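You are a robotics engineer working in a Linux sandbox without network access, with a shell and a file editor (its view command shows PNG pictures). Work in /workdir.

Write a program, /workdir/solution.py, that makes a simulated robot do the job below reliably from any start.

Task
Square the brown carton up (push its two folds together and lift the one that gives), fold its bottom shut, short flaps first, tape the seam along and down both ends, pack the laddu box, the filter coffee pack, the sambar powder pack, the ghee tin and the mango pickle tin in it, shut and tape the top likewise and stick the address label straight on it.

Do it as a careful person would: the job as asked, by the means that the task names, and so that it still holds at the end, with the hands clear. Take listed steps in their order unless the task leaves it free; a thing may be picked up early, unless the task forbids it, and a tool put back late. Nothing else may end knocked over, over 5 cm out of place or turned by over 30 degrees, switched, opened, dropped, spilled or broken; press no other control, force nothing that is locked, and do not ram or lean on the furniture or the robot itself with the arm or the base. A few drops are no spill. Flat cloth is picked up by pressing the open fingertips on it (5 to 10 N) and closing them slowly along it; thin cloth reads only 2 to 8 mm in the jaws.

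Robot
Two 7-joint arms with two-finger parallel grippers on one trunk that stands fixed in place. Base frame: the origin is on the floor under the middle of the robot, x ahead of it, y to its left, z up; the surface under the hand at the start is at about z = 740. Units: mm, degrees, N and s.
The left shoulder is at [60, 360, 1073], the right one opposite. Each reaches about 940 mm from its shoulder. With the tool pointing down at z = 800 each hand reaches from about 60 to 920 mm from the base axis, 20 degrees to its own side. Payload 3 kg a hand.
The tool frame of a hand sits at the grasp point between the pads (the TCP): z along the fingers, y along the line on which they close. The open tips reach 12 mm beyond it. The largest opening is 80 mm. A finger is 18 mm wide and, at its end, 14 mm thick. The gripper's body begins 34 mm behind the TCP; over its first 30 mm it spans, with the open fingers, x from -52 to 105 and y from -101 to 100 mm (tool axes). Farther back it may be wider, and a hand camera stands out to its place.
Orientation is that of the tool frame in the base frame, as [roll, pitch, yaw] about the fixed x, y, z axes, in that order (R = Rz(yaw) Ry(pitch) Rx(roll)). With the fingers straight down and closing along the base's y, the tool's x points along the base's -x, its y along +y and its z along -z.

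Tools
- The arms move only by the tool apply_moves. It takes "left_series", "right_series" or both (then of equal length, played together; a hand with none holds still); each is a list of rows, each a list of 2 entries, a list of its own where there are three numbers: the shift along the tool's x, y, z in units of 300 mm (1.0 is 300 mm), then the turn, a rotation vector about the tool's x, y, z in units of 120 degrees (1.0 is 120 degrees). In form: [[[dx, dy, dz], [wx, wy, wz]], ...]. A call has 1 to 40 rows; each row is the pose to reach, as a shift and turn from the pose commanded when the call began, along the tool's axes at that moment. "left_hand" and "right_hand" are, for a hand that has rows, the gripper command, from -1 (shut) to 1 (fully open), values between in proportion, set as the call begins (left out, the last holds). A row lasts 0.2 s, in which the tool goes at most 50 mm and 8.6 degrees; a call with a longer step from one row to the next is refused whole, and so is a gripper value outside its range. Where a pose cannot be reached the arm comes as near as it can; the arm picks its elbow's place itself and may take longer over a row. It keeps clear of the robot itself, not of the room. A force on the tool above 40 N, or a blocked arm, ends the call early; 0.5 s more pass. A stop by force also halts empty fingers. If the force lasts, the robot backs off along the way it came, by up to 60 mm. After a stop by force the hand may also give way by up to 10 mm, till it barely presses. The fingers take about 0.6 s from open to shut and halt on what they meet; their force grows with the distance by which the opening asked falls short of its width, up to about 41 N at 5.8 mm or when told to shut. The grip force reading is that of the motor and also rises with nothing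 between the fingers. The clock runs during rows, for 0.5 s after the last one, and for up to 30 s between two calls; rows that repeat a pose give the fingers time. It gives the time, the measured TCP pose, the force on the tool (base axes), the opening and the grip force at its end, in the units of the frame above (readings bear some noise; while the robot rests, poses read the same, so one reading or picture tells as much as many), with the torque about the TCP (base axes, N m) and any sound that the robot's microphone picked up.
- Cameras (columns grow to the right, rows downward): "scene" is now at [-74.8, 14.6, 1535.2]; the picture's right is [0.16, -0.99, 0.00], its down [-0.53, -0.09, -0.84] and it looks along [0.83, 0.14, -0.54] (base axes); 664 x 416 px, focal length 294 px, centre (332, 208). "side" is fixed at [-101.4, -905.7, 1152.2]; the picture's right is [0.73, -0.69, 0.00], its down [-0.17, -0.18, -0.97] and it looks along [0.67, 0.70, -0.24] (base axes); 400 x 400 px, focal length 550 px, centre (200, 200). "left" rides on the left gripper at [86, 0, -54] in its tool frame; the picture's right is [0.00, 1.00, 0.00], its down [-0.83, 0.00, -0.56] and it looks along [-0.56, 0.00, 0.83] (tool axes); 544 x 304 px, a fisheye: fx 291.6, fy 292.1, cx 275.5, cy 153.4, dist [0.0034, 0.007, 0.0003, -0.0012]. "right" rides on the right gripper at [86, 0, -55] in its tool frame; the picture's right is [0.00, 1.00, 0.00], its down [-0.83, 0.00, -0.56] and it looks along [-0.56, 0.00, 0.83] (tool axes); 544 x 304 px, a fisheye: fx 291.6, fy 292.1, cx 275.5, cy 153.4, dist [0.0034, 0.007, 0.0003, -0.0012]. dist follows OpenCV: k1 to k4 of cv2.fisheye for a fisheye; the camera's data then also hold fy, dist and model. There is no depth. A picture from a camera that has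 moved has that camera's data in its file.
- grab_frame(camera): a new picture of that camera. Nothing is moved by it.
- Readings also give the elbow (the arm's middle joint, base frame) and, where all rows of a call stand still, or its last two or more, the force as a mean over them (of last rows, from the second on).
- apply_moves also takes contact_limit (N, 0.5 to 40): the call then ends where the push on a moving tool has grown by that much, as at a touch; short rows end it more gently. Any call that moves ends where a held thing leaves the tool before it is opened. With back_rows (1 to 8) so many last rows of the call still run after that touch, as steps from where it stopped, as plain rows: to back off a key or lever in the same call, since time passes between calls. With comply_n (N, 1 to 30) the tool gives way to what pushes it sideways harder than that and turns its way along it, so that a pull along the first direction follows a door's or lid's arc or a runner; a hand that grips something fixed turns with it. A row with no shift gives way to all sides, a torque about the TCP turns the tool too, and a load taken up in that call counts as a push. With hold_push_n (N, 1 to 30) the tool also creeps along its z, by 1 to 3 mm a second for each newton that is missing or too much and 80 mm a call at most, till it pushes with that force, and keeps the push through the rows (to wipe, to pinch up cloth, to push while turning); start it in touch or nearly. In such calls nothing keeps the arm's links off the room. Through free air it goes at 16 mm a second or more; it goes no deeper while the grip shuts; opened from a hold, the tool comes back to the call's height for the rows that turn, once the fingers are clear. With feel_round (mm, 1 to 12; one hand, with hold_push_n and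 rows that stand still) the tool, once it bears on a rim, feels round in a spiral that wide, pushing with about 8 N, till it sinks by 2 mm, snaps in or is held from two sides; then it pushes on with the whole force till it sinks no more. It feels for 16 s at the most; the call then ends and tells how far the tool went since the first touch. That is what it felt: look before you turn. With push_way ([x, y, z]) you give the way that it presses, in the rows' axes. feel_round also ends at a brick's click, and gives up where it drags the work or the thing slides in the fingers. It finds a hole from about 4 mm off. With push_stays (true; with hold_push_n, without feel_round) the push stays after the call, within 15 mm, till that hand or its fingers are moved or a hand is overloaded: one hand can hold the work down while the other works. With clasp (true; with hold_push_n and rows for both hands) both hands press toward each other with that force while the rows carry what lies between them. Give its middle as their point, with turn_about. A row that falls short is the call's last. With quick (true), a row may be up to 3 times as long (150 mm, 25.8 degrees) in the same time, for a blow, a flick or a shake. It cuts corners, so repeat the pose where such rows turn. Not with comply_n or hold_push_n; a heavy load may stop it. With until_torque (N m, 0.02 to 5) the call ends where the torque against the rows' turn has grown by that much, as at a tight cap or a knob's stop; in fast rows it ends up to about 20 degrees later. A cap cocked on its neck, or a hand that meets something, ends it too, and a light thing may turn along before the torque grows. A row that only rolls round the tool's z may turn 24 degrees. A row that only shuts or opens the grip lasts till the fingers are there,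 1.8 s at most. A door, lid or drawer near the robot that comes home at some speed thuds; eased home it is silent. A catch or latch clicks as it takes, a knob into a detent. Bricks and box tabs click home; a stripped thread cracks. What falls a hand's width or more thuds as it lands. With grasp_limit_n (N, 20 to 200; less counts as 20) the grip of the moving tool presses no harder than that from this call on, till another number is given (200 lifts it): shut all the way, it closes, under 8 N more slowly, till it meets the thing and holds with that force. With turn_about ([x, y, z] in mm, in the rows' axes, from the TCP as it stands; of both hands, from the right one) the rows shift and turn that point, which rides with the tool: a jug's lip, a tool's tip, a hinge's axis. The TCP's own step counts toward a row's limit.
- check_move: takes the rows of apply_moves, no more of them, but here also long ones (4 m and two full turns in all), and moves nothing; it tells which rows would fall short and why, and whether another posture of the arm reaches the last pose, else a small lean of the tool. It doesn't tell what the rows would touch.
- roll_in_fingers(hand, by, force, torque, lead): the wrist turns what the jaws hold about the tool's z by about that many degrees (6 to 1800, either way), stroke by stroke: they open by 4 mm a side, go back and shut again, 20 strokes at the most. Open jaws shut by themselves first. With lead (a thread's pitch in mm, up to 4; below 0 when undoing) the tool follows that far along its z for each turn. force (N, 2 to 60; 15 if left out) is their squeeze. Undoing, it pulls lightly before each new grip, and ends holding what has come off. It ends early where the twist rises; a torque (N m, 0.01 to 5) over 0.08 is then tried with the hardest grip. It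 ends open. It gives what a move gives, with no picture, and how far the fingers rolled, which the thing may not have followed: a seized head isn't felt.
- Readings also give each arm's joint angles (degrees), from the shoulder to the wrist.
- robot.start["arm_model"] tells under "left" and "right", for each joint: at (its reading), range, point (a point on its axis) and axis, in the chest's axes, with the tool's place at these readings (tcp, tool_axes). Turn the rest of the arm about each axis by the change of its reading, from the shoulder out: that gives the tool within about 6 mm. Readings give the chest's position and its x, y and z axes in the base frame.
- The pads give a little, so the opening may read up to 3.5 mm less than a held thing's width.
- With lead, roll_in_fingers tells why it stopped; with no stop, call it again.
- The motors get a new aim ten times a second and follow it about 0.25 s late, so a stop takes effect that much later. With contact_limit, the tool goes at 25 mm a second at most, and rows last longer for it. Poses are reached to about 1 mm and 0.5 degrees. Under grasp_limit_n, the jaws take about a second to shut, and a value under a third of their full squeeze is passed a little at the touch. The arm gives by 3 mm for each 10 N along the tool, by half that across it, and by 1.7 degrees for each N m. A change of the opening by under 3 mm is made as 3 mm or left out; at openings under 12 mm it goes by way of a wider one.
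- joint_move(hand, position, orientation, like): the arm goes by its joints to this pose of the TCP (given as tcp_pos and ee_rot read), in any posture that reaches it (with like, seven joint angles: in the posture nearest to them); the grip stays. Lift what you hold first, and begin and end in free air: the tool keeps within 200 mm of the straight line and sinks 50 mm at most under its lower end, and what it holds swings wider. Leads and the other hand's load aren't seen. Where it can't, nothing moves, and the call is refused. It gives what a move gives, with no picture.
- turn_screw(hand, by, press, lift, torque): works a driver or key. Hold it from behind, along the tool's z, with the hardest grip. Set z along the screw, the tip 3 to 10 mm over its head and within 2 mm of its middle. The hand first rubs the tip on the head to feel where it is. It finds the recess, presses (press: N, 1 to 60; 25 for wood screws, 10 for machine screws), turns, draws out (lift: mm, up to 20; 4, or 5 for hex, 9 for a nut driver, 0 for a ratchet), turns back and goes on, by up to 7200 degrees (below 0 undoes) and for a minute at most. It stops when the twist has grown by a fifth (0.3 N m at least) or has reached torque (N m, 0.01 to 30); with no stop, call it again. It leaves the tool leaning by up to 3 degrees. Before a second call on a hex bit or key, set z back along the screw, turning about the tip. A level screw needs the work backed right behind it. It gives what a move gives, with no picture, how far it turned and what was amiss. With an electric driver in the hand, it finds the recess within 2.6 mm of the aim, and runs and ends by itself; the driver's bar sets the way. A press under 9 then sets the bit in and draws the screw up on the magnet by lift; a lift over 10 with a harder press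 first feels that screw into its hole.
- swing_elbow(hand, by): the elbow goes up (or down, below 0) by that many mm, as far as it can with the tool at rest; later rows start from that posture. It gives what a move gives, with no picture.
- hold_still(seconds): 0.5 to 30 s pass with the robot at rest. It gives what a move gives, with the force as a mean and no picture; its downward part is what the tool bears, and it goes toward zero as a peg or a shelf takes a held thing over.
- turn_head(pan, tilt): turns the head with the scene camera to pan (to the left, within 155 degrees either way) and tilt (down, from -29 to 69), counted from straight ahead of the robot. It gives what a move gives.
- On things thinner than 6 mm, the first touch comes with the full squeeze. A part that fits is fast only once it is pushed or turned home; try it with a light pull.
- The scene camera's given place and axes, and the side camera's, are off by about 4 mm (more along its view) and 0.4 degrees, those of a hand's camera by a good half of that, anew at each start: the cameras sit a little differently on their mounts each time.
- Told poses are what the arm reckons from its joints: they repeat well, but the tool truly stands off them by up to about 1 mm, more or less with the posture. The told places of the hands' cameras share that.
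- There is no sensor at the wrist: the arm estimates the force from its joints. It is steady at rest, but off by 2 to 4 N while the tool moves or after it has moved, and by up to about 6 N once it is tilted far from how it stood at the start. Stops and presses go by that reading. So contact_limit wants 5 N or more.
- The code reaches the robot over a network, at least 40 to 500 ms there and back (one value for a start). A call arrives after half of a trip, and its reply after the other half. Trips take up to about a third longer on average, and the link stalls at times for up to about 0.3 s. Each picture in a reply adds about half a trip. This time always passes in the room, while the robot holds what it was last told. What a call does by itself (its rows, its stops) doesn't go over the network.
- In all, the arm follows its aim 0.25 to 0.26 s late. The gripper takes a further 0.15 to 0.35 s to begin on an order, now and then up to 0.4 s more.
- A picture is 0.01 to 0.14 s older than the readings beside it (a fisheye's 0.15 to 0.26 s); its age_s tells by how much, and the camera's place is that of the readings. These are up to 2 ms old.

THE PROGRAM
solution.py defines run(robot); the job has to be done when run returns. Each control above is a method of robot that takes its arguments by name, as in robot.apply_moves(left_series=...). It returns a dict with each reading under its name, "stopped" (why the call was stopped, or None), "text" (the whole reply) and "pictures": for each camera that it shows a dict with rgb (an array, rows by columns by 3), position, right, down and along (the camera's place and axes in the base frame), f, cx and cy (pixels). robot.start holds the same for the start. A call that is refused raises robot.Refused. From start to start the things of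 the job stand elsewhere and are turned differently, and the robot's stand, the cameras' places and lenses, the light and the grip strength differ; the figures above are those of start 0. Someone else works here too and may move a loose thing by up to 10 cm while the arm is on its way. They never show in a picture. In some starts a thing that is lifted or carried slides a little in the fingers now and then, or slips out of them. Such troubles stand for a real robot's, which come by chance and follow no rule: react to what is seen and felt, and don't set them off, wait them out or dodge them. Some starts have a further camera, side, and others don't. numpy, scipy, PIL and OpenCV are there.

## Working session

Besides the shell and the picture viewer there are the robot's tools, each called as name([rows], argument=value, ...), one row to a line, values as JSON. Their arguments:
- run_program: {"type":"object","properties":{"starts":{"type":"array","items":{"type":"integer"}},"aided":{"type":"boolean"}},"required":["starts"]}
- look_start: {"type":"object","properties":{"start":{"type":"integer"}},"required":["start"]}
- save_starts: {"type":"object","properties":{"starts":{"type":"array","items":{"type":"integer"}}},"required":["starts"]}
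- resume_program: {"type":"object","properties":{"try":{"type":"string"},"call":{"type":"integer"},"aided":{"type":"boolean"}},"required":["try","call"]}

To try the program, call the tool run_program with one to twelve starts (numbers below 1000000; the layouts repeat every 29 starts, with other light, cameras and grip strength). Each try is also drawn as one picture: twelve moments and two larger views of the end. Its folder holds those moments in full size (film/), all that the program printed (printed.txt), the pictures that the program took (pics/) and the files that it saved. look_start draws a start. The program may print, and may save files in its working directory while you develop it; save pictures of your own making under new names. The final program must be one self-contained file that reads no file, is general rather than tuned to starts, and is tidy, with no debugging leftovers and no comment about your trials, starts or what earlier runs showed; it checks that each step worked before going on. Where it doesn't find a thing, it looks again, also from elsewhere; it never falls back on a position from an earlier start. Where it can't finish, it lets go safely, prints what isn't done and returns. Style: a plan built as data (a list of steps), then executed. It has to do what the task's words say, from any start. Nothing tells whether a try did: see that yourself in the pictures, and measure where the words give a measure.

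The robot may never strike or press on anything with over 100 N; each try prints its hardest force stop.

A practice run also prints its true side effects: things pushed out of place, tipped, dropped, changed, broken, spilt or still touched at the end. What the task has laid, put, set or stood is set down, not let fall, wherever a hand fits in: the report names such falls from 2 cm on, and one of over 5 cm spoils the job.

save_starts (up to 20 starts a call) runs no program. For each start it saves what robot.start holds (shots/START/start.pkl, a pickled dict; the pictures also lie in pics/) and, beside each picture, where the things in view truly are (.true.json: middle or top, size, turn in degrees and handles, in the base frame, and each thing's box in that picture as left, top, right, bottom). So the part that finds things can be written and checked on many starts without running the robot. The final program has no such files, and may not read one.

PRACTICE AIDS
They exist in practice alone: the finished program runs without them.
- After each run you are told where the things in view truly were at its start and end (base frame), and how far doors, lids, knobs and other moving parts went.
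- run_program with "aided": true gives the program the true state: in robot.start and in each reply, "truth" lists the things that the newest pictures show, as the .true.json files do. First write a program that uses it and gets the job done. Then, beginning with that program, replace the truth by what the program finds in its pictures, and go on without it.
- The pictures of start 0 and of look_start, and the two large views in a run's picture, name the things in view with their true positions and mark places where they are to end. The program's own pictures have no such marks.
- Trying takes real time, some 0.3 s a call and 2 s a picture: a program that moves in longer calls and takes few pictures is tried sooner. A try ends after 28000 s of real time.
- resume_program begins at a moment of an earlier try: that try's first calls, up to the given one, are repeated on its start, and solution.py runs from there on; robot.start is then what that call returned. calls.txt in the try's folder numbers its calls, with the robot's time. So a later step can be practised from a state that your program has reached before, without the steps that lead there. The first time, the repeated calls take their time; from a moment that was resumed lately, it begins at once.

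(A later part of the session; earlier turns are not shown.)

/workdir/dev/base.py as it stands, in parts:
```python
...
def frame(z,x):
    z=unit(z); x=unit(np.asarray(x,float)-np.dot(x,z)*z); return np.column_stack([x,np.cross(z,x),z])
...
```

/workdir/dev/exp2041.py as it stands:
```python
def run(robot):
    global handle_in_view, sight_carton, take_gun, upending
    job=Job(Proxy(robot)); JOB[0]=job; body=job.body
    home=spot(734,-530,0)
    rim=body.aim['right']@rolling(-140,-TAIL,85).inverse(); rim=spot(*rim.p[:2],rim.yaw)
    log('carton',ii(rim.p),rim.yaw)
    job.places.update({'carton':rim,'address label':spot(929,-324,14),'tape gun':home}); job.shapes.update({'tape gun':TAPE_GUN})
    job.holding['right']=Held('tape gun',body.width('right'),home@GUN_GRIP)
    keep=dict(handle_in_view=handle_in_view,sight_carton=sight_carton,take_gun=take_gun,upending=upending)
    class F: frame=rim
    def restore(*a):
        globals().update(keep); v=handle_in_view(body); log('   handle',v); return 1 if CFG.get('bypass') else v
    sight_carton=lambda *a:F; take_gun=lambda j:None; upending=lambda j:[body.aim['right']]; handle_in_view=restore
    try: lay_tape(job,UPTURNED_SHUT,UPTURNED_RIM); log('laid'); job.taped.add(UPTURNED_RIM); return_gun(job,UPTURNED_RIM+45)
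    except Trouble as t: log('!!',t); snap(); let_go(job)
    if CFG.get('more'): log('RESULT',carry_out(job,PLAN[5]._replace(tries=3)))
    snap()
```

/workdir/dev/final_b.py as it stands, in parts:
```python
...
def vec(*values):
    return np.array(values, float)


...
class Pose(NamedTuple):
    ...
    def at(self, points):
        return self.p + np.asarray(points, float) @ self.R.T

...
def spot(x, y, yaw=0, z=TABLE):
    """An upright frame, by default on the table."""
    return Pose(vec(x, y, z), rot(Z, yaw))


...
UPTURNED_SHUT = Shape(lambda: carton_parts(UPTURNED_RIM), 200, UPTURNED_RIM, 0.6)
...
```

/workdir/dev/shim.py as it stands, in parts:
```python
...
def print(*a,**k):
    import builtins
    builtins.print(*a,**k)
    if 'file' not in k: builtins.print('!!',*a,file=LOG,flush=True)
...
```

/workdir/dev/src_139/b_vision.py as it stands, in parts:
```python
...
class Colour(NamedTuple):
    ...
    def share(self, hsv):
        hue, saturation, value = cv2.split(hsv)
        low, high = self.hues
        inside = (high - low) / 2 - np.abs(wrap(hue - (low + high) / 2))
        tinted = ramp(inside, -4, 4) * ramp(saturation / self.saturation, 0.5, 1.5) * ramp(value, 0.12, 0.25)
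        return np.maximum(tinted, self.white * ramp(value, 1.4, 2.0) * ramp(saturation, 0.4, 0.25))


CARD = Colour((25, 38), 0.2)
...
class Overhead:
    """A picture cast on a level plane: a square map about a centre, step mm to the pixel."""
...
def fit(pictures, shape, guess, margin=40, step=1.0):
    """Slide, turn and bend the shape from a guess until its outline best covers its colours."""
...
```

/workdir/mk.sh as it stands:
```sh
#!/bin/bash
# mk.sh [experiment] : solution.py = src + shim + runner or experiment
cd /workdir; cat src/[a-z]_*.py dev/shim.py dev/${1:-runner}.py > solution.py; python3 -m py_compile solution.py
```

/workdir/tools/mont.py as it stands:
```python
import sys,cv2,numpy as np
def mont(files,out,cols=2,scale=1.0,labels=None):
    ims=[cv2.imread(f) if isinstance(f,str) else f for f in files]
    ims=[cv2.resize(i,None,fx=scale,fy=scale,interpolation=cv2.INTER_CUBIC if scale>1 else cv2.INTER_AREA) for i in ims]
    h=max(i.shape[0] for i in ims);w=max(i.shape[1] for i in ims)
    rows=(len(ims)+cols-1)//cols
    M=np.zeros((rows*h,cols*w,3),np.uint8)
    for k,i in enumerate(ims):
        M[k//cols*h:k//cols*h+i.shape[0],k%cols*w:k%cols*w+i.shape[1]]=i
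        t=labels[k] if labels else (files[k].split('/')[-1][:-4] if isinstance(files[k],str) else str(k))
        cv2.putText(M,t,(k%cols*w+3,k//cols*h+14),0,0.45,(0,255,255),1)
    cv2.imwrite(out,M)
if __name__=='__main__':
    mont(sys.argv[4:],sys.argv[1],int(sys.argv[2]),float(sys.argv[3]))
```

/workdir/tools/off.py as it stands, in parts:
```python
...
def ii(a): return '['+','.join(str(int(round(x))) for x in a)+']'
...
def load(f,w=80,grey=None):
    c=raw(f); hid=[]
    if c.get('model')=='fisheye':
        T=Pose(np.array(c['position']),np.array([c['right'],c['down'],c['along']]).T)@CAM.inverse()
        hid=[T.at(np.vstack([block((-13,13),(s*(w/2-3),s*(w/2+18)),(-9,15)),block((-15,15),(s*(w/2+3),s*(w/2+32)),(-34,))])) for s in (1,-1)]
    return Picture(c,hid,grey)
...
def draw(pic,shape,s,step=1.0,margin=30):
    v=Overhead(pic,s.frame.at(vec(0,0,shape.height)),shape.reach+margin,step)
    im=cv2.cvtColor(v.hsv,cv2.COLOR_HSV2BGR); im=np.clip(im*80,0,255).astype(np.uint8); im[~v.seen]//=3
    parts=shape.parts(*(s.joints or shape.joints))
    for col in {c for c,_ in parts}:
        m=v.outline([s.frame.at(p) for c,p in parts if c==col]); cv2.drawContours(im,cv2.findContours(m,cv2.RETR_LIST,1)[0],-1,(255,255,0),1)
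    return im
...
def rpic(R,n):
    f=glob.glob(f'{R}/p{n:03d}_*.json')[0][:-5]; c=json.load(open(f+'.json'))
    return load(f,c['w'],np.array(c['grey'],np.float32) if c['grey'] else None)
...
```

```bash
cd /workdir && cut -c1-190 runs/142_start2041/log.txt | head -50; R=runs/142_start2041; ls $R/p*.png | tr '\n' ' '
```

```text
#1 L[620,-52,1107] R[620,-311,1106] | C[576,66,866]0  
   see UPTURNED_SHUT [649,67] -1.2  m0.95 s1.00 err[-3.8  0.6] -1.2 MOVED 249
#4 L[612,195,1106] R[611,-64,1107] | C[576,66,866]0  
   see UPTURNED_SHUT [651,64] 0.0  m0.97 s1.00 err[-2.3 -2.3] 0.0 
#7 L[651,217,877] w59.9 R[600,-461,1150] w60.2 | C[576,66,866]0  
#8 L[650,-54,878] | C[575,-183,866]1  
#9 L[650,-7,1077] | C[575,-183,866]1  
#10 L[612,-52,1108] R[612,-311,1106] | C[575,-183,866]1  
   see UPTURNED_SHUT [650,-183] 0.6  m0.97 s1.00 err[-2.3 -1.7] -0.4 
#13 L[649,-130,1013] w80.1 R[600,-340,1151] w80.1 | C[575,-183,866]1  
#14 L[650,-132,934] e[1,1,11]/1 F[1,2,15] | C[576,-183,866]1  
#15 (lF[2,2,16]) R[611,-244,1119] | C[576,-183,866]1  
   see UPTURNED_SHUT [649,-182] 0.7  m0.99 s0.71 err[-3.6 -0. ] -0.3 
#17 (lF[2,2,16]) R[705,-519,972] | C[576,-183,866]1  
   see TAPE_GUN NONE [('[458,-488]', 0.0, np.float64(0.0)), ('[458,-488]', 0.0, np.float64(0.0))]
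!! Trouble in 'tape the bottom': the tape gun is not to be seen at its place
#19 L[651,-132,934] e[2,1,11]/1 F[2,2,16] w80.1 | C[576,-183,866]1  
#20 L[649,-133,1051] | C[575,-183,866]1  
#21 R[705,-520,972] w80.1 | C[575,-183,866]1  
#22 R[705,-520,1050] | C[575,-183,866]1  
#23 Jl [23,5,0,101,0,75,23] 
#24 Jr [0,-4,2,111,0,72,2] 
#25 Jl [23,4,0,101,0,75,23] 
#26 Jr [0,-4,2,111,0,72,2] 
#27 L[599,130,1150] w80.1 R[600,-340,1150] w80.1 | C[575,-183,866]1  
#30 L[530,0,1180] w80.1 R[530,-470,1179] w80.1 | C[575,-183,866]1  
#33 L[540,-129,1150] w80.1 R[541,-599,1150] w80.1 | C[575,-183,866]1  
#36 L[669,238,1150] w80.1 R[670,-231,1150] w80.1 | C[575,-183,866]1  
!! Trouble in 'tape the bottom': cannot find the tape gun
#40 L[670,240,1150] w80.1 | C[575,-183,866]1  
#41 L[670,240,1150] | C[575,-183,866]1  
#42 R[670,-230,1150] w80.1 | C[575,-183,866]1  
#43 R[670,-230,1150] | C[575,-183,866]1  
#44 Jr [2,-4,1,111,0,73,2] 
#45 Jl [20,5,3,101,0,75,23] 
#46 L[611,-53,1106] R[611,-310,1106] | C[575,-183,866]1  
   see UPTURNED_SHUT [650,-183] 0.7  m0.97 s1.00 err[-2.1 -1.1] -0.3 
#49 L[649,-130,1010] w80.1 R[600,-339,1150] w80.1 | C[575,-183,866]1  
#50 L[651,-130,934] e[2,2,11]/0 F[0,3,16] | C[577,-183,866]1  
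#51 (lF[1,2,16]) R[611,-242,1118] | C[577,-183,866]1  
   see UPTURNED_SHUT [652,-181] 0.7  m0.99 s0.71 err[-2.2  1.1] -0.3 
#53 (lF[0,1,16]) R[706,-519,972] | C[577,-183,866]1  
   see TAPE_GUN NONE [('[458,-488]', 0.0, np.float64(0.0)), ('[458,-488]', 0.0, np.float64(0.0))]
!! Trouble in 'tape the bottom': the tape gun is not to be seen at its place
#55 L[651,-130,934] e[2,2,11]/0 F[0,1,16] w80.1 | C[577,-183,866]1  
#56 L[649,-132,1051] | C[576,-183,866]1  
#57 R[706,-519,972] w80.1 | C[576,-183,866]1  
#58 R[706,-520,1050] | C[576,-183,866]1  
#59 Jl [19,4,4,101,0,74,23] 
#60 Jr [0,-4,2,111,0,73,2] 
runs/142_start2041/p002_left.png runs/142_start2041/p003_right.png runs/142_start2041/p005_left.png runs/142_start2041/p006_right.png runs/142_start2041/p011_left.png runs/142_start2041/p012_right.png runs/142_start2041/p016_right.png runs/142_start2041/p018_right.png runs/142_start2041/p028_left.png runs/142_start2041/p029_right.png runs/142_start2041/p031_left.png runs/142_start2041/p032_right.png runs/142_start2041/p034_left.png runs/142_start2041/p035_right.png runs/142_start2041/p037_left.png runs/142_start2041/p038_right.png runs/142_start2041/p039_scene.png runs/142_start2041/p047_left.png runs/142_start2041/p048_right.png runs/142_start2041/p052_right.png runs/142_start2041/p054_right.png runs/142_start2041/p061_scene.png runs/142_start2041/p062_side.png 
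```

View /workdir/runs/139_start2041/film.png

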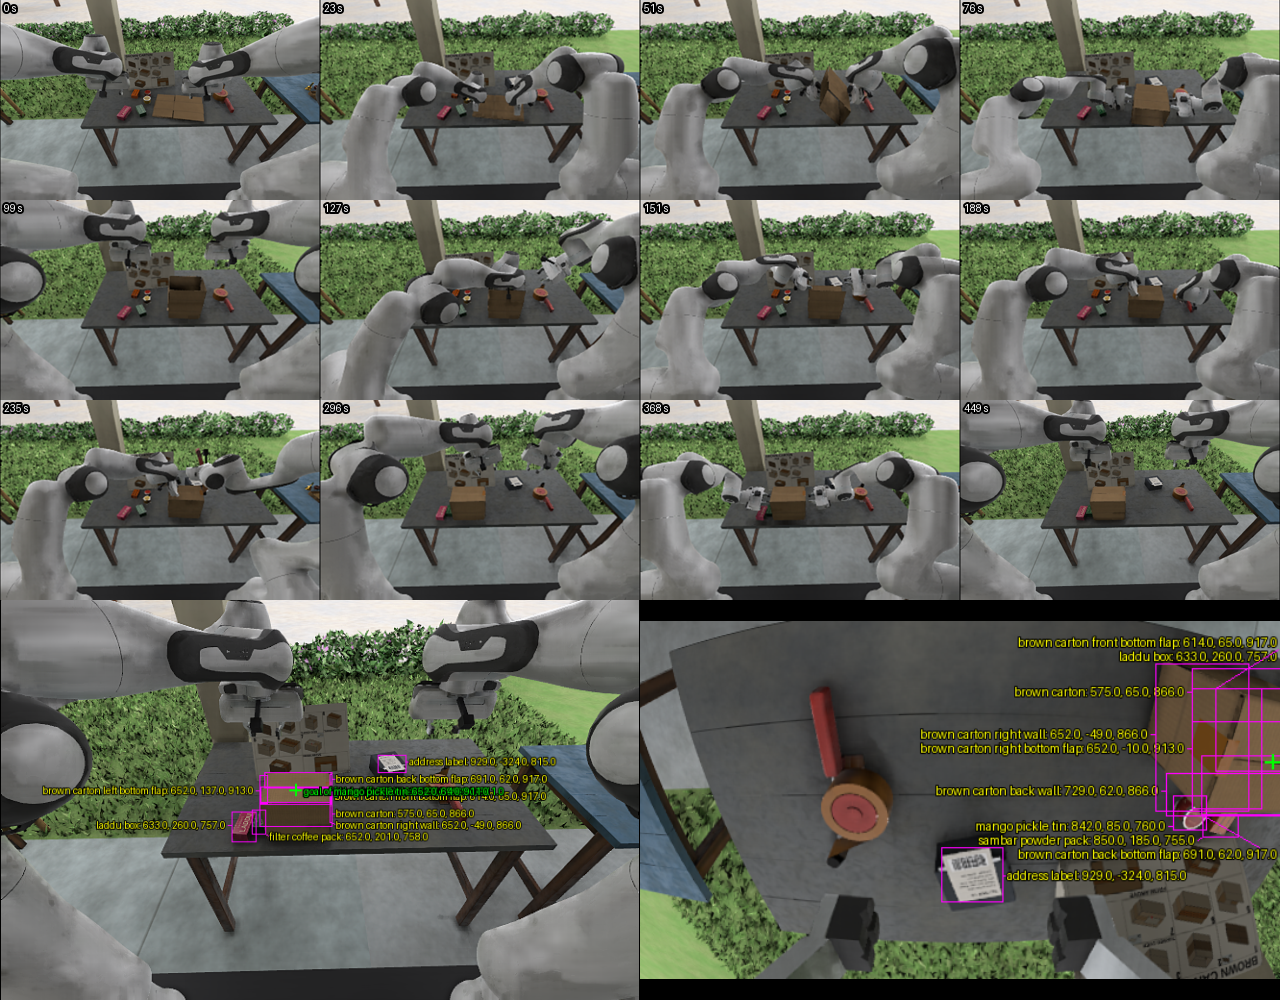

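View /workdir/runs/142_start2041/film.png

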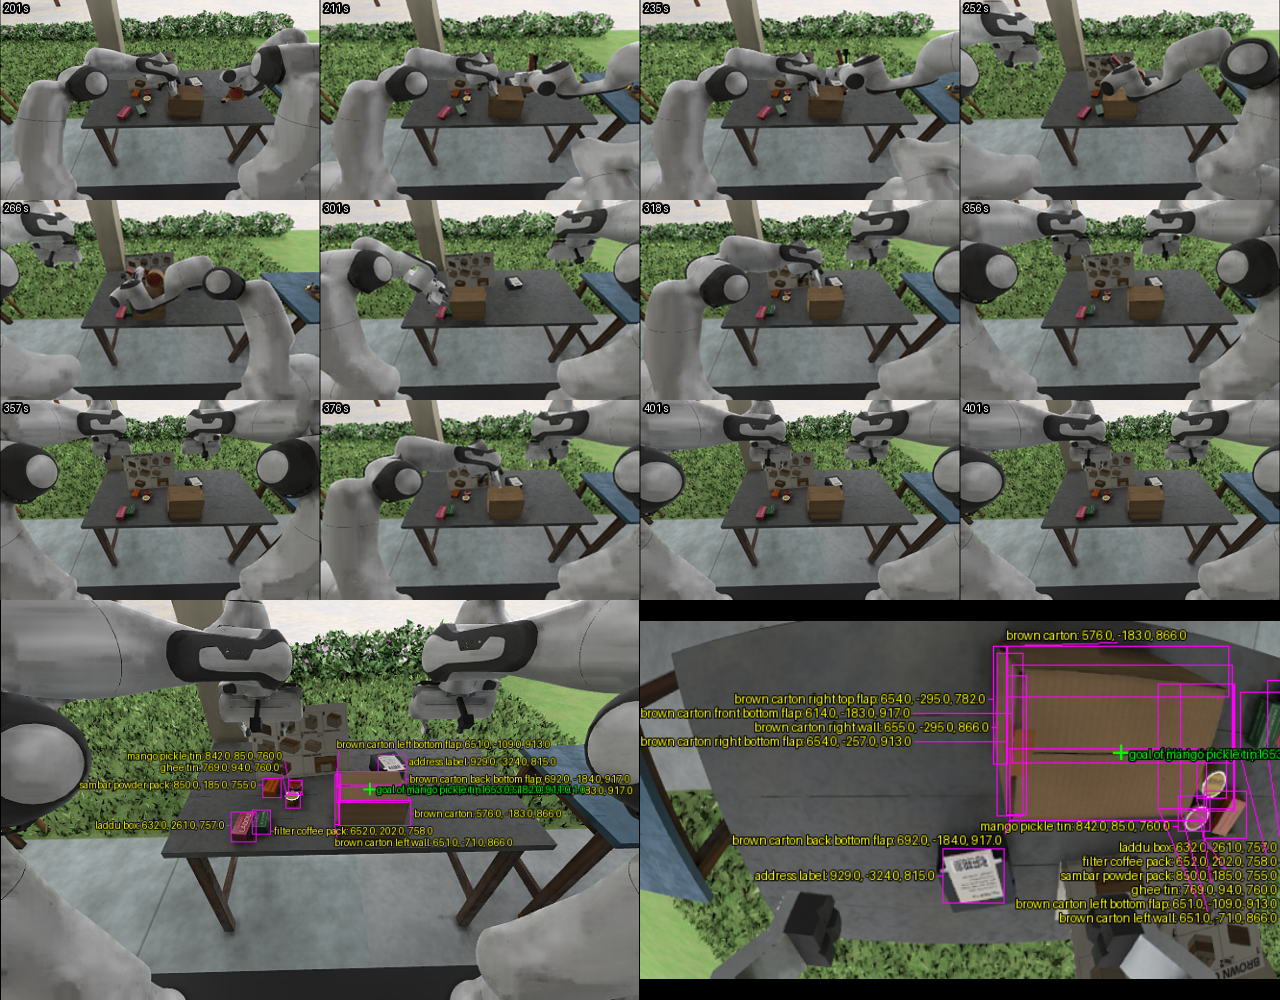

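```bash
cd /workdir && echo '{"more":1}' > dev/cfg.json; ./mk.sh exp2041
```

```text
(no output)
```

resume_program(try="139_start2041", call=94, aided=true)

```text
start 2041: the program ran to its end; ended at 370 s after 95 calls; force stops 0; side effects: none; picture: runs/143_start2041/film.png
truly, at the start (base frame, mm): brown carton middle [711.0, -82.0, 742.0], turned -100.0 degrees; laddu box middle [632.0, 244.0, 757.0], turned -22.0 degrees; brown carton inside top [667.0, -75.0, 818.0], turned -100.0 degrees; filter coffee pack middle [650.0, 126.0, 758.0], turned 24.0 degrees; sambar powder pack middle [850.0, 185.0, 755.0], turned -13.0 degrees; ghee tin middle [764.0, 86.0, 760.0], turned -91.0 degrees; mango pickle tin middle [842.0, 85.0, 760.0], turned -111.0 degrees; address label middle [929.0, -324.0, 815.0], turned -76.0 degrees; brown carton back bottom flap middle [598.0, -215.0, 751.0], turned to 0.0 degrees (shut 90.0, open 0.0); brown carton right bottom flap middle [596.0, -250.0, 744.0], turned to -0.0 degrees (shut 90.0, open 0.0); brown carton back wall middle [686.0, -230.0, 751.0], turned to 178.0 degrees (shut 90.0, open 0.0); brown carton right wall middle [680.0, -265.0, 744.0], turned to 2.0 degrees (shut 90.0, open 0.0); brown carton front bottom flap middle [624.0, -67.0, 742.0], turned to 0.0 degrees (shut 90.0, open 0.0); brown carton left bottom flap middle [634.0, -33.0, 748.0], turned to 0.0 degrees (shut 90.0, open 0.0); brown carton back top flap middle [773.0, -245.0, 751.0], turned to 0.0 degrees (shut 90.0, open 0.0); brown carton right top flap middle [763.0, -279.0, 744.0], turned to -0.0 degrees (shut 90.0, open 0.0)
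truly, at the end (base frame, mm): brown carton middle [582.0, -180.0, 866.0], turned -94.0 degrees; laddu box middle [632.0, 244.0, 757.0], turned -22.0 degrees; filter coffee pack middle [650.0, 126.0, 758.0], turned 24.0 degrees; sambar powder pack middle [850.0, 185.0, 755.0], turned -13.0 degrees; ghee tin middle [764.0, 86.0, 760.0], turned -91.0 degrees; mango pickle tin middle [842.0, 85.0, 760.0], turned -111.0 degrees; address label middle [929.0, -324.0, 815.0], turned -76.0 degrees; brown carton right bottom flap middle [654.0, -259.0, 915.0], turned to 87.5 degrees (shut 90.0, open 0.0); brown carton front bottom flap middle [612.0, -182.0, 940.0], turned to 52.9 degrees (shut 90.0, open 0.0); brown carton back bottom flap middle [705.0, -190.0, 940.0], turned to 52.9 degrees (shut 90.0, open 0.0); brown carton right wall middle [651.0, -297.0, 866.0], turned to 89.4 degrees (shut 90.0, open 0.0); brown carton left bottom flap middle [663.0, -112.0, 915.0], turned to 87.5 degrees (shut 90.0, open 0.0); brown carton back wall middle [735.0, -192.0, 866.0], turned to 90.6 degrees (shut 90.0, open 0.0); brown carton left wall middle [666.0, -74.0, 866.0], turned to 89.4 degrees (shut 90.0, open 0.0); brown carton right top flap middle [651.0, -297.0, 782.0], turned to -0.0 degrees (shut 90.0, open 0.0); brown carton front top flap middle [583.0, -180.0, 778.0], turned to 2.1 degrees (shut 90.0, open 0.0)
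truly, parts that move: brown carton back bottom flap turns from 90 (shut) to 0 (open) degrees: 0 at the start, 0 to 90.3 on the way, 52.9 at the end; brown carton right bottom flap turns from 90 (shut) to 0 (open) degrees: -0 at the start, -0 to 90 on the way, 87.5 at the end; brown carton back wall turns from 90 (shut) to 0 (open) degrees: 178 at the start, 90.3 to 178 on the way, 90.6 at the end; brown carton right wall turns from 90 (shut) to 0 (open) degrees: 2 at the start, 2 to 89.4 on the way, 89.4 at the end; brown carton front bottom flap turns from 90 (shut) to 0 (open) degrees: 0 at the start, 0 to 90.3 on the way, 52.9 at the end; brown carton left bottom flap turns from 90 (shut) to 0 (open) degrees: 0 at the start, 0 to 90 on the way, 87.5 at the end; brown carton back top flap turns from 90 (shut) to 0 (open) degrees: 0 at the start, 0 to 0 on the way, 0 at the end; brown carton right top flap turns from 90 (shut) to 0 (open) degrees: -0 at the start, -0 to -0 on the way, -0 at the end
Trouble in 'tape the bottom': the carton is not to be seen at its place
Trouble in 'tape the bottom': the carton is not to be seen at its place
Trouble in 'tape the bottom': the carton is not to be seen at its place
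```

```bash
cd /workdir && cut -c1-220 runs/143_start2041/log.txt | head -64
```

```text
carton [658,-182,740] -4.802591847912192
#1 (lF[2,2,17]) R[645,-339,1047] F[-1,0,-5] w22.4 | C[582,-178,866]-4  
#2 (lF[2,2,17]) R[645,-339,1047] F[-1,0,-4] w22.4 | C[582,-178,866]-4  red[672,-361,1007]-55t93 
   handle 0.31433823529411764
#4 (lF[2,2,17]) R[641,-379,1147] F[0,2,-6] w22.4 | C[582,-178,866]-4  red[668,-401,1107]-56t92 
!! the tape gun has shifted in the fingers
#7 (lF[2,2,17]) R[641,-379,1147] F[0,2,-6] w22.4 g26 | C[582,-178,866]-4  
#8 L[664,-125,933] F[2,2,17] w78.4 | C[582,-178,866]-4  
#9 L[662,-127,1039] e[-2,-2,-11]/0 | C[582,-180,866]-4 bbf=53 fbf=53 lbf=88 rbf=88 
#10 R[642,-379,1237] F[0,0,-6] w22.4 | C[582,-180,866]-4 bbf=53 fbf=53 lbf=88 rbf=88 red[668,-401,1197]-57t92 
#11 L[601,478,1141] e[1,-2,-9]/0 | C[582,-180,866]-4 bbf=53 fbf=53 lbf=88 rbf=88 
#12 R[641,-396,1197] F[-2,1,-5] w22.4 | C[582,-180,866]-4 bbf=53 fbf=53 lbf=88 rbf=88 red[651,-429,1157]-92t92 
#14 R[696,-541,1073] | C[582,-180,866]-4 bbf=53 fbf=53 rbf=88 red[666,-539,1027]140t31 
#15 R[695,-540,1073] | C[582,-180,866]-4 bbf=53 fbf=53 rbf=88 red[702,-524,1021]0t51 
#16 R[764,-529,1042] | C[582,-180,866]-4 bbf=53 fbf=53 rbf=88 red[811,-514,1021]0t7 
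#17 R[564,-530,856] | C[582,-180,866]-4 bbf=53 fbf=53 ftf=2 rbf=88 red[602,-515,821]0t13 
#18 R[638,-530,794] F[-2,-1,6] | C[582,-180,866]-4 bbf=53 fbf=53 ftf=2 rbf=88 red[678,-514,769]0 
#19 R[638,-530,794] e[1,0,21]/0 q[-37,35,18,121,-22,17,-3] | C[582,-180,866]-4 bbf=53 fbf=53 ftf=2 rbf=88 stopped in row 2 (right hand): the force on the tool changed by as much as was asked; the 
#20 R[638,-530,794] w61.6 | C[582,-180,866]-4 bbf=53 fbf=53 ftf=2 rbf=88 
#21 R[638,-530,1020] | C[582,-180,866]-4 bbf=53 fbf=53 ftf=2 rbf=88 
#22 Jr [3,-4,-1,112,0,72,2] 
#23 Jl [16,5,7,101,-1,74,24] 
#24 Jl [16,5,7,101,0,74,24] 
#25 Jr [3,-4,-1,111,0,72,2] 
#26 L[600,130,1150] w80.1 R[600,-340,1150] w79.8 | C[582,-180,866]-4 bbf=53 fbf=53 lbf=88 rbf=88 
#29 L[530,0,1179] w80.1 R[530,-470,1180] w79.8 | C[582,-180,866]-4 bbf=53 fbf=53 lbf=88 rbf=88 
#32 L[540,-130,1150] w80.1 R[540,-598,1151] w79.8 | C[582,-180,866]-4 bbf=53 fbf=53 ftf=2 lbf=88 rbf=88 
#35 L[619,-53,1107] R[619,-312,1107] | C[582,-180,866]-4 bbf=53 fbf=53 lbf=88 rbf=88 
   see UPTURNED_SHUT NONE [('[1499,382]', 0.0, np.float64(0.0)), ('[656,-186]', 0.47, np.float64(1.0))]
!! Trouble in 'tape the bottom': the carton is not to be seen at its place
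#38 L[620,-53,1106] w80.1 | C[582,-180,866]-4 bbf=53 fbf=53 lbf=88 rbf=88 
#39 L[620,-53,1106] | C[582,-180,866]-4 bbf=53 fbf=53 lbf=88 rbf=88 
#40 R[620,-311,1106] w79.8 | C[582,-180,866]-4 bbf=53 fbf=53 lbf=88 rbf=88 
#41 R[620,-311,1106] | C[582,-180,866]-4 bbf=53 fbf=53 lbf=88 rbf=88 
#42 Jl [16,4,8,101,0,74,24] 
#43 Jr [5,-4,-3,111,0,72,2] 
#44 Jl [16,4,8,101,-1,74,23] 
#45 Jr [5,-4,-3,111,0,72,2] 
#46 L[600,130,1150] w80.1 R[600,-340,1150] w79.8 | C[582,-180,866]-4 bbf=53 fbf=53 lbf=88 rbf=88 
#49 Jl [16,4,8,101,-1,74,23] 
#50 Jr [5,-4,-3,111,0,72,2] 
#51 L[600,130,1150] w80.1 R[600,-340,1150] w79.8 | C[582,-180,866]-4 bbf=53 fbf=53 lbf=88 rbf=88 
#54 L[530,0,1180] w80.1 R[529,-471,1180] w79.8 | C[582,-180,866]-4 bbf=53 fbf=53 lbf=88 rbf=88 
#57 L[540,-130,1150] w80.1 R[540,-600,1150] w79.8 | C[582,-180,866]-4 bbf=53 fbf=53 ftf=2 lbf=88 rbf=88 
#60 L[618,-61,1106] R[618,-320,1106] | C[582,-180,866]-4 bbf=53 fbf=53 lbf=88 rbf=88 
   see UPTURNED_SHUT NONE [('[1499,380]', 0.0, np.float64(0.0)), ('[657,-186]', 0.46, np.float64(1.0))]
!! Trouble in 'tape the bottom': the carton is not to be seen at its place
#63 L[618,-61,1106] w80.1 | C[582,-180,866]-4 bbf=53 fbf=53 lbf=88 rbf=88 
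#64 L[618,-61,1106] | C[582,-180,866]-4 bbf=53 fbf=53 lbf=88 rbf=88 
#65 R[618,-318,1106] w79.8 | C[582,-180,866]-4 bbf=53 fbf=53 lbf=88 rbf=88 
#66 R[618,-319,1106] | C[582,-180,866]-4 bbf=53 fbf=53 lbf=88 rbf=88 
#67 Jl [16,4,8,101,0,74,23] 
#68 Jr [4,-4,-2,111,0,73,2] 
#69 Jl [16,4,8,101,-1,74,23] 
#70 Jr [4,-4,-2,111,0,73,2] 
#71 L[600,130,1150] w80.1 R[600,-340,1150] w79.8 | C[582,-180,866]-4 bbf=53 fbf=53 lbf=88 rbf=88 
#74 Jl [16,4,8,101,-1,74,23] 
#75 Jr [4,-4,-2,111,0,73,2] 
#76 L[600,130,1150] w80.1 R[600,-340,1150] w79.8 | C[582,-180,866]-4 bbf=53 fbf=53 lbf=88 rbf=88 
#79 L[531,1,1180] w80.1 R[531,-469,1180] w79.8 | C[582,-180,866]-4 bbf=53 fbf=53 lbf=88 rbf=88 
#82 L[540,-130,1151] w80.1 R[541,-599,1150] w79.8 | C[582,-180,866]-4 bbf=53 fbf=53 ftf=2 lbf=88 rbf=88 
#85 L[618,-61,1106] R[619,-320,1107] | C[582,-180,866]-4 bbf=53 fbf=53 lbf=88 rbf=88 
   see UPTURNED_SHUT NONE [('[1498,379]', 0.0, np.float64(0.0)), ('[657,-187]', 0.46, np.float64(1.0))]
!! Trouble in 'tape the bottom': the carton is not to be seen at its place
```

```bash
cd /workdir && for f in runs/1[0-4]*/log.txt; do awk -v F=$f '/Trouble in .tape the/{t=1} t&&/see UP(TURNED|RIGHT)_SHUT/{print F, p, $0; t=0} /^#.*\|/{split($0,a,"|"); p=a[2]}' $f; done | cut -c1-200 | head -40; python3 tools/mont.py v/a.png 2 1 runs/143_start2041/p036_left.png runs/143_start2041/p037_right.png; cat src/b_vision.py | sed -n 95,192p
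```

```text
runs/100_start92/log.txt  C[593,-108,866]0 lw=88     see UPTURNED_SHUT [672,-114] 0.2  m0.94 s1.00 err[ 1.5 -6. ] 0.2 
runs/102_start92/log.txt  C[586,-211,866]-8 lw=88     see UPTURNED_SHUT [664,-227] -7.4  m0.94 s0.98 err[ 2.6 -4.6] 0.6 
runs/106_start92/log.txt  C[584,-250,866]-3 lw=88     see UPTURNED_SHUT [661,-259] -3.4  m0.92 s0.97 err[ 0.3 -4.8] -0.4 
runs/107_start92/log.txt  C[587,-168,866]1 lw=88  hardest press of base, trunk or arm so far: 35 N    see UPTURNED_SHUT [666,-174] 0.6  m0.93 s1.00 err[ 1.5 -7.3] -0.4 
runs/107_start92/log.txt  C[567,127,866]12 ltf=2 lw=88  hardest press of base, trunk or arm so far: 35 N    see UPTURNED_SHUT [644,136] 11.9  m0.93 s1.00 err[ 0.5 -7.1] -0.1 
runs/111_start116/log.txt  C[587,-184,866]-5      see UPTURNED_SHUT [663,-194] -4.8  m0.94 s1.00 err[-0.7 -3.8] 0.2 
runs/111_start116/log.txt  C[587,-185,866]-5      see UPTURNED_SHUT [663,-195] -4.9  m0.94 s1.00 err[-0.7 -3.6] 0.1 
runs/111_start116/log.txt  C[587,-187,866]-5      see UPTURNED_SHUT [662,-198] -4.7  m0.94 s1.00 err[-1.  -4.5] 0.3 
runs/111_start116/log.txt  C[587,-188,866]-5      see UPTURNED_SHUT [663,-198] -4.8  m0.94 s1.00 err[-0.2 -3.6] 0.2 
runs/111_start116/log.txt  C[587,-188,866]-5      see UPTURNED_SHUT [663,-198] -4.9  m0.94 s1.00 err[-0.7 -3.3] 0.1 
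runs/111_start117/log.txt  C[755,-139,792]-4 btf=48 ftf=46 ltf=88 rtf=88     see UPRIGHT_SHUT [677,-134] -3.9  m0.79 s1.00 err[-1.3 -0.6] 0.1 
runs/111_start117/log.txt  C[755,-139,792]-4 btf=48 ftf=46 ltf=88 rtf=88     see UPRIGHT_SHUT [678,-135] -3.5  m0.79 s1.00 err[-0.4 -1.5] 0.5 
runs/111_start117/log.txt  C[755,-139,792]-4 btf=48 ftf=46 ltf=88 rtf=88     see UPRIGHT_SHUT [679,-135] -3.7  m0.79 s1.00 err[ 0.5 -1. ] 0.3 
runs/111_start117/log.txt  C[755,-139,792]-4 btf=48 ftf=46 ltf=88 rtf=88     see UPRIGHT_SHUT [677,-134] -4.0  m0.79 s1.00 err[-1.  -0.8] -0.0 
runs/111_start117/log.txt  C[755,-139,792]-4 btf=48 ftf=46 ltf=88 rtf=88     see UPRIGHT_SHUT [677,-134] -4.0  m0.79 s1.00 err[-0.9 -0.4] 0.0 
runs/111_start124/log.txt  C[584,-175,866]-4      see UPTURNED_SHUT [661,-183] -5.2  m0.92 s1.00 err[ 0.8 -2.2] -1.2 
runs/111_start124/log.txt  C[584,-175,866]-4      see UPTURNED_SHUT [661,-183] -5.4  m0.92 s1.00 err[ 0.5 -2.5] -1.4 
runs/111_start124/log.txt  C[584,-175,866]-4      see UPTURNED_SHUT [662,-184] -5.1  m0.93 s1.00 err[ 1.3 -3.8] -1.1 
runs/111_start124/log.txt  C[584,-175,866]-4      see UPTURNED_SHUT [661,-183] -5.5  m0.92 s1.00 err[ 0.9 -2.8] -1.5 
runs/111_start124/log.txt  C[584,-175,866]-4      see UPTURNED_SHUT [661,-183] -5.4  m0.93 s1.00 err[ 0.7 -3. ] -1.4 
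runs/114_start117/log.txt  C[583,-166,866]-4 bbf=53 fbf=53 lbf=88 lw=88 rbf=88     see UPTURNED_SHUT [660,-174] -3.2  m0.81 s1.00 err[ 0.2 -2.7] 0.8 
runs/114_start118/log.txt  C[584,-181,866]-3 bbf=52 fbf=53 lw=87     see UPTURNED_SHUT [663,-195] -3.2  m0.80 s1.00 err[ 2.9 -9.6] -0.2 
runs/114_start118/log.txt  C[584,-181,866]-3 bbf=52 fbf=53 lw=87     see UPTURNED_SHUT [664,-194] -3.2  m0.84 s1.00 err[ 3.4 -8.8] -0.2 
runs/114_start118/log.txt  C[591,68,866]-3 lw=88     see UPTURNED_SHUT [670,57] -3.6  m0.95 s1.00 err[ 2.4 -6.4] -0.6 MOVED 249
runs/114_start118/log.txt  C[592,68,866]-3 lw=88     see UPTURNED_SHUT [671,55] -3.1  m0.94 s1.00 err[ 2.6 -8.4] -0.1 
runs/114_start118/log.txt  C[594,68,866]-3 lw=88     see UPTURNED_SHUT [672,56] -2.8  m0.95 s1.00 err[ 1.7 -8.2] 0.2 
runs/114_start123/log.txt  C[754,-141,792]-3      see UPRIGHT_SHUT [677,-140] -2.8  m0.93 s1.00 err[ 0.4 -3.2] 0.2 
runs/114_start125/log.txt  C[586,-178,866]-3      see UPTURNED_SHUT [662,-186] -3.3  m0.92 s1.00 err[-0.5 -4.4] -0.3 
runs/123_start116/log.txt  C[587,-191,866]-4      see UPTURNED_SHUT [663,-200] -4.4  m0.94 s1.00 err[-0.7 -3.8] -0.4 
runs/123_start116/log.txt  C[587,-191,866]-4      see UPTURNED_SHUT [664,-202] -4.0  m0.94 s1.00 err[ 0.2 -5.3] -0.0 
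runs/123_start119/log.txt  C[582,-185,866]-2      see UPTURNED_SHUT [659,-189] -2.3  m0.93 s1.00 err[ 0.1 -1.7] -0.3 
runs/123_start119/log.txt  C[582,-185,866]-2      see UPTURNED_SHUT [659,-190] -2.3  m0.93 s1.00 err[ 0.5 -2.1] -0.3 
runs/123_start122/log.txt  C[589,-114,866]-3      see UPTURNED_SHUT [666,-123] -3.3  m0.93 s1.00 err[ 0.3 -5.1] -0.3 MOVED 69
runs/123_start122/log.txt  C[590,-113,866]-1      see UPTURNED_SHUT [668,-121] -0.8  m0.94 s1.00 err[ 1.1 -6.3] 0.2 
runs/123_start129/log.txt  C[597,-72,866]-1 lw=88     see UPTURNED_SHUT [673,-78] -1.2  m0.92 s1.00 err[-0.9 -4.3] -0.2 
runs/123_start129/log.txt  C[597,-72,866]-1 lw=88     see UPTURNED_SHUT [673,-77] -1.1  m0.92 s1.00 err[-1.4 -3.6] -0.1 
runs/123_start130/log.txt  C[585,-186,866]-5      see UPTURNED_SHUT [657,-197] -6.0  m0.93 s1.00 err[-4.  -5.2] -1.0 
runs/123_start130/log.txt  C[585,-186,866]-5      see UPTURNED_SHUT [658,-196] -5.8  m0.93 s1.00 err[-3.5 -4.1] -0.8 
runs/123_start130/log.txt  C[585,-186,866]-5      see UPTURNED_SHUT [658,-196] -5.8  m0.93 s1.00 err[-3.7 -3.4] -0.8 
runs/127_start129/log.txt  C[597,-72,866]-1 lw=88     see UPTURNED_SHUT [673,-78] -1.0  m0.92 s1.00 err[-0.9 -4.4] -0.0 
    """How a thing looks: parts(*joints) lists its convex solids, each with its colour."""
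    parts: object
    reach: float
    height: float
    least_match: float
    joints: tuple = ()
    symmetry: float = 180


class Sighting(NamedTuple):
    frame: Pose
    joints: tuple
    match: float
    seen: float
    pictures: list


def climb(score, start, steps):
    """Maximise score, starting anew with ever smaller steps."""
    best = np.array(start, float)
    for size in (1, -0.4, 0.15):
        simplex = np.vstack([np.zeros(len(best)), np.eye(len(best)) * size])
        options = {"initial_simplex": simplex, "xatol": abs(size) / 12, "fatol": np.inf}
        best = best + steps * minimize(lambda shift: -score(best + steps * shift), simplex[0],
                                       method="Nelder-Mead", options=options).x
    return best


def fit(pictures, shape, guess, margin=40, step=1.0):
    """Slide, turn and bend the shape from a guess until its outline best covers its colours."""
    centre = guess.at(vec(0, 0, shape.height))
    maps = [Overhead(picture, centre, shape.reach + margin, step) for picture in pictures]
    colours = {colour for colour, _ in shape.parts(*shape.joints)}
    lettering = np.ones((2 * round(2 / step) + 1,) * 2)
    evidence = [(view, colour,
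                 view.seen * (2 * cv2.morphologyEx(colour.share(view.hsv), cv2.MORPH_CLOSE, lettering) - 1))
                for view in maps for colour in colours]

    def masks(values):
        frame, parts = spot(*values[:3], guess.p[2]), shape.parts(*values[3:])
        for view, colour, votes in evidence:
            yield view, votes, view.outline([frame.at(solid) for own, solid in parts if own == colour])

    def score(values):
        return sum(float(votes[mask > 0].sum()) for _, votes, mask in masks(values))

    stride = 8 * step
    values = climb(score, [*guess.p[:2], guess.yaw, *shape.joints],
                   vec(stride, stride, min(8, 60 * stride / shape.reach), *[12] * len(shape.joints)))
    inner, outer, seen = [], [], []
    blur, band = (np.ones((2 * round(width / step) + 1,) * 2, np.uint8) for width in (4, 11))
    for view, votes, mask in masks(values):
        inner.append(votes[(mask > 0) & view.seen])
        outer.append(votes[(cv2.dilate(mask, band) > cv2.dilate(mask, blur)) & view.seen])
        seen.append(len(inner[-1]) / max(1, mask.sum()))
    inner, outer = np.concatenate(inner), np.concatenate(outer)
    match = (inner.mean() - outer.mean()) / 2 if len(inner) and len(outer) else 0.0
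    seen = np.reshape(seen, (len(maps), -1)).min(1).max()
    return Sighting(spot(*values[:3], guess.p[2]), tuple(values[3:]), match, seen, pictures)


def patches(picture, shape):
    """Frames on the table under the patches of the shape's first colour, the largest first."""
    colour, solid = shape.parts(*shape.joints)[0]
    one_way = shape.symmetry == 360
    view = Overhead(picture, vec(780, -260, TABLE + shape.height), 790, 2.0)
    on_table = view.seen & (np.abs(view.points[..., 0] - 770) < 260)
    share = (colour if colour == PAPER else colour._replace(white=0)).share(view.hsv)
    mask = cv2.morphologyEx(((share > 0.5) & on_table).astype(np.uint8), cv2.MORPH_CLOSE, np.ones((3, 3)))
    mask = cv2.morphologyEx(mask, cv2.MORPH_OPEN, np.ones((4, 4)))
    contours = cv2.findContours(mask, cv2.RETR_EXTERNAL, cv2.CHAIN_APPROX_SIMPLE)[0]
    found = []
    for contour in sorted(contours, key=cv2.contourArea, reverse=True):
        middle, _, yaw = cv2.minAreaRect(contour)
        if 0.04 < cv2.contourArea(contour) * (view.step / shape.reach) ** 2 < 5:
            found.append([spot(*(view.corner[:2] + vec(*middle) * view.step), yaw + turn)
                          @ spot(-solid[:, 0].mean() * one_way, 0, 0, 0) for turn in range(0, 180 + 180 * one_way, 90)])
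    return sum(found[:4], [])


def recognise(pictures, shape, guess=None):
    """The sighting of the shape near the guess, or else anywhere on the table; None if there is none."""
    fine = float(np.clip(shape.reach / 200, 0.5, 1))

    def best_of(seeds):
        rough = [fit(pictures, shape, seed, 110, 3 * fine) for seed in seeds]
        if rough:
            best = max(rough, key=lambda found: found.match * min(1, found.seen / 0.8))
            found = fit(pictures, shape._replace(joints=best.joints), best.frame, 30, fine)
            if found.match > shape.least_match and found.seen > 0.5:
                return found._replace(frame=spot(*found.frame.p[:2], wrap(found.frame.yaw, shape.symmetry),
                                                 found.frame.p[2]))
        return None

    if guess is not None and (found := best_of([guess])):
        if np.linalg.norm(found.frame.p - guess.p) < 30 and abs(wrap(found.frame.yaw - guess.yaw, shape.symmetry)) < 20:
            return found
    return best_of([guess] * (guess is not None) + [seed for picture in pictures for seed in patches(picture, shape)])
```

View /workdir/v/a.png

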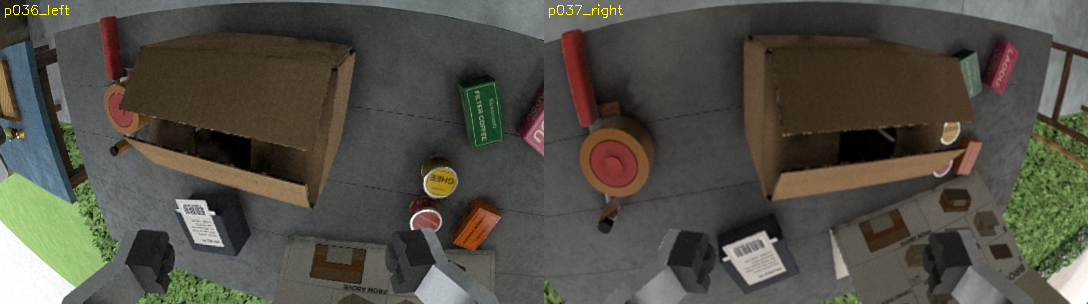

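```bash
cd /workdir && sed -n 1,94p src/b_vision.py; python3 - <<'P'
exec(open('tools/off.py').read())
R='runs/143_start2041'
for use in (1,0):
    ps=[rpic(R,n) if use else load(glob.glob(f'{R}/p{n:03d}_*.json')[0][:-5]) for n in (36,37)]
    print([p.grey for p in ps])
    for sel in (ps,ps[:1],ps[1:]):
        f=fit(sel,UPTURNED_SHUT,spot(658,-182,-4)); print(ii(f.frame.p),f.frame.yaw,f.match,f.seen)
ps=[rpic(R,n) for n in (36,37)]
f=fit(ps,UPTURNED_SHUT,spot(658,-182,-4))
ims=[]
for p in ps:
    v=Overhead(p,f.frame.at(vec(0,0,176)),230,1.0); ims+=[draw(p,UPTURNED_SHUT,f),cv2.cvtColor((CARD.share(v.hsv)*255).astype(np.uint8),cv2.COLOR_GRAY2BGR)]
cv2.imwrite('v/a.png',np.vstack([np.hstack(ims[:2]),np.hstack(ims[2:])]))
P
```

```text
# -------------------------------------------------------------------- vision


def ramp(value, low, high):
    return np.clip((value - low) / (high - low), 0, 1)


class Colour(NamedTuple):
    """A range of hues with a least saturation; with white, very bright grey counts too."""
    hues: tuple
    saturation: float
    white: float = 0.0

    def share(self, hsv):
        hue, saturation, value = cv2.split(hsv)
        low, high = self.hues
        inside = (high - low) / 2 - np.abs(wrap(hue - (low + high) / 2))
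        tinted = ramp(inside, -4, 4) * ramp(saturation / self.saturation, 0.5, 1.5) * ramp(value, 0.12, 0.25)
        return np.maximum(tinted, self.white * ramp(value, 1.4, 2.0) * ramp(saturation, 0.4, 0.25))


CARD = Colour((25, 38), 0.2)
RED = Colour((-9, 9), 0.15)
ROLL = Colour((-9, 36), 0.2)
PAPER = Colour((0, -20), 1.0, white=1.0)


class Picture:
    """A camera's picture, scaled so that the table is grey with a brightness of 1."""

    def __init__(self, data, hidden=(), grey=None):
        self.eye = np.array(data["position"], float)
        self.axes = np.array([data["right"], data["down"], data["along"]], float)
        self.focal = vec(data["f"], data.get("fy", data["f"]))
        self.middle = vec(data["cx"], data["cy"])
        self.dist = data["dist"] if data.get("model") == "fisheye" else None
        rgb = np.asarray(data["rgb"], np.float32)
        self.clear = np.ones(rgb.shape[:2], np.uint8)
        for solid in hidden:
            if ((solid - self.eye) @ self.axes[2]).min() > 0:
                cv2.fillConvexPoly(self.clear, cv2.convexHull(self.project(solid).astype(np.int32)), 0)
        self.grey = self.table_colour(rgb) if grey is None else grey
        self.rgb = rgb / self.grey

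    def project(self, points):
        local = (points - self.eye) @ self.axes.T
        radius = np.hypot(local[..., 0], local[..., 1]) + 1e-9
        angle = np.arctan2(radius, local[..., 2])
        if self.dist is None:
            stretch = np.tan(np.minimum(angle, 1.5))
        else:
            stretch = angle * np.polyval([*self.dist[::-1], 1], angle ** 2)
        return self.middle + self.focal * local[..., :2] * (stretch / radius)[..., None]

    def sample(self, points, image=None):
        """The colours at a grid of points, and which of the points are in view."""
        pixels = self.project(points).astype(np.float32)
        colours = cv2.remap(self.rgb if image is None else image, pixels, None, cv2.INTER_LINEAR)
        return colours, cv2.remap(self.clear.astype(np.float32), pixels, None, cv2.INTER_LINEAR) > 0.99

    def table_colour(self, rgb):
        colours, seen = self.sample(block(range(580, 1000, 6), range(-600, 300, 6), [TABLE])[None], rgb)
        logs = np.log(colours[seen] + 1)
        tints = logs - logs.mean(1, keepdims=True)
        alike = np.ones(len(logs), bool)
        for width in (0.2, 0.1, 0.06):
            alike = np.linalg.norm(tints - np.median(tints[alike], 0), axis=1) < width
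        return np.exp(np.median(tints[alike], 0) + np.median(logs[alike])).astype(np.float32)


class Overhead:
    """A picture cast on a level plane: a square map about a centre, step mm to the pixel."""

    def __init__(self, picture, centre, reach, step):
        self.eye, self.step = picture.eye, step
        self.corner = centre - vec(reach, reach, 0)
        ticks = np.arange(0, 2 * reach, step)
        self.points = self.corner + np.dstack([*np.meshgrid(ticks, ticks), np.zeros((len(ticks),) * 2)])
        rgb, self.seen = picture.sample(self.points)
        self.hsv = cv2.cvtColor(rgb, cv2.COLOR_RGB2HSV)

    def outline(self, solids):
        """The mask of the pixels that these convex solids cover."""
        mask = np.zeros(self.seen.shape, np.uint8)
        for solid in solids:
            rays = solid - self.eye
            cast = self.eye + rays * ((self.corner[2] - self.eye[2]) / np.minimum(rays[:, 2:], -20))
            pixels = np.round((cast - self.corner)[:, :2] / self.step * 16).astype(np.int32)
            cv2.fillConvexPoly(mask, cv2.convexHull(pixels), 1, shift=4)
        return mask


class Shape(NamedTuple):
[array([74.1, 76.1, 75.2], dtype=float32), array([64.9, 50.2, 34.7], dtype=float32)]
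[657,-188,740] -3.585637750436269 0.43775526 1.0
[657,-188,740] -3.4476719559708893 0.8195572 1.0
[407,-217,740] 11.199999999999998 0.0 0.0
[array([72.1, 74.2, 73.3], dtype=float32), array([67.5, 66.4, 64.8], dtype=float32)]
[657,-185,740] -4.021680886517447 0.8125687 1.0
[657,-188,740] -3.342742029437169 0.82075804 1.0
[657,-184,740] -4.240495471226947 0.8158287 1.0
```

View /workdir/v/a.png

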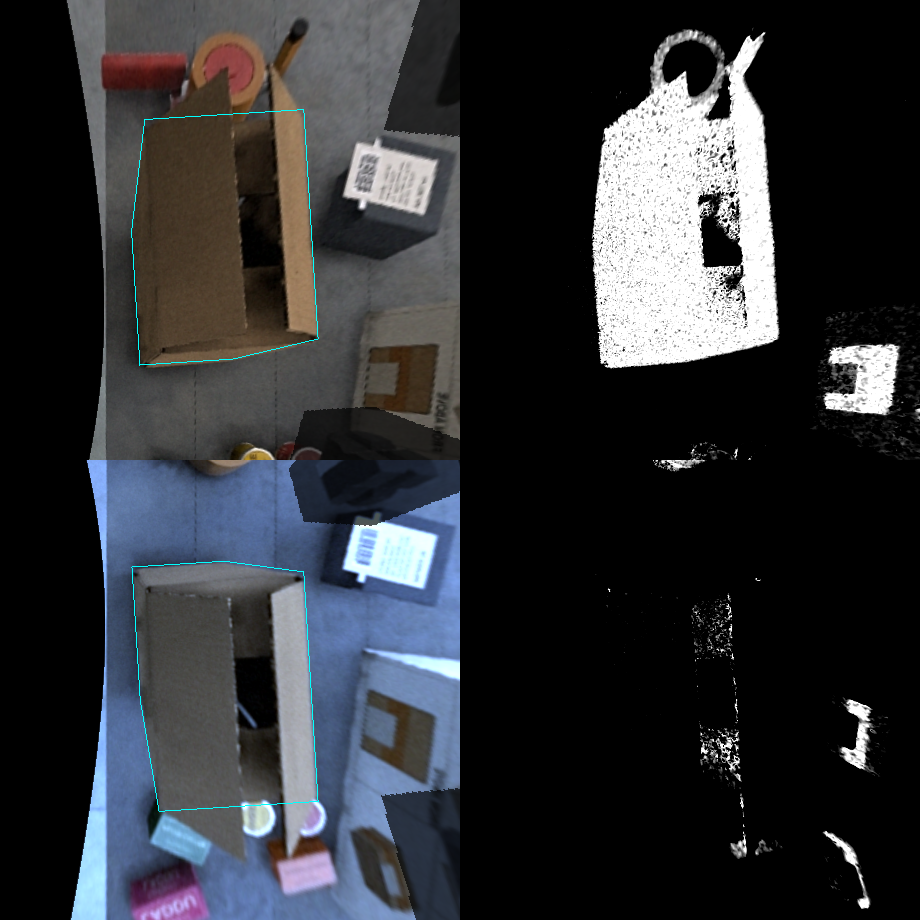

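```bash
cd /workdir && sed -i "s|    home=spot(734,-530,0)|    home=spot(734,-530,0); body.grey.update(right=np.float32([67.5,66.4,64.8]))|" dev/exp2041.py && ./mk.sh exp2041
```

```text
(no output)
```

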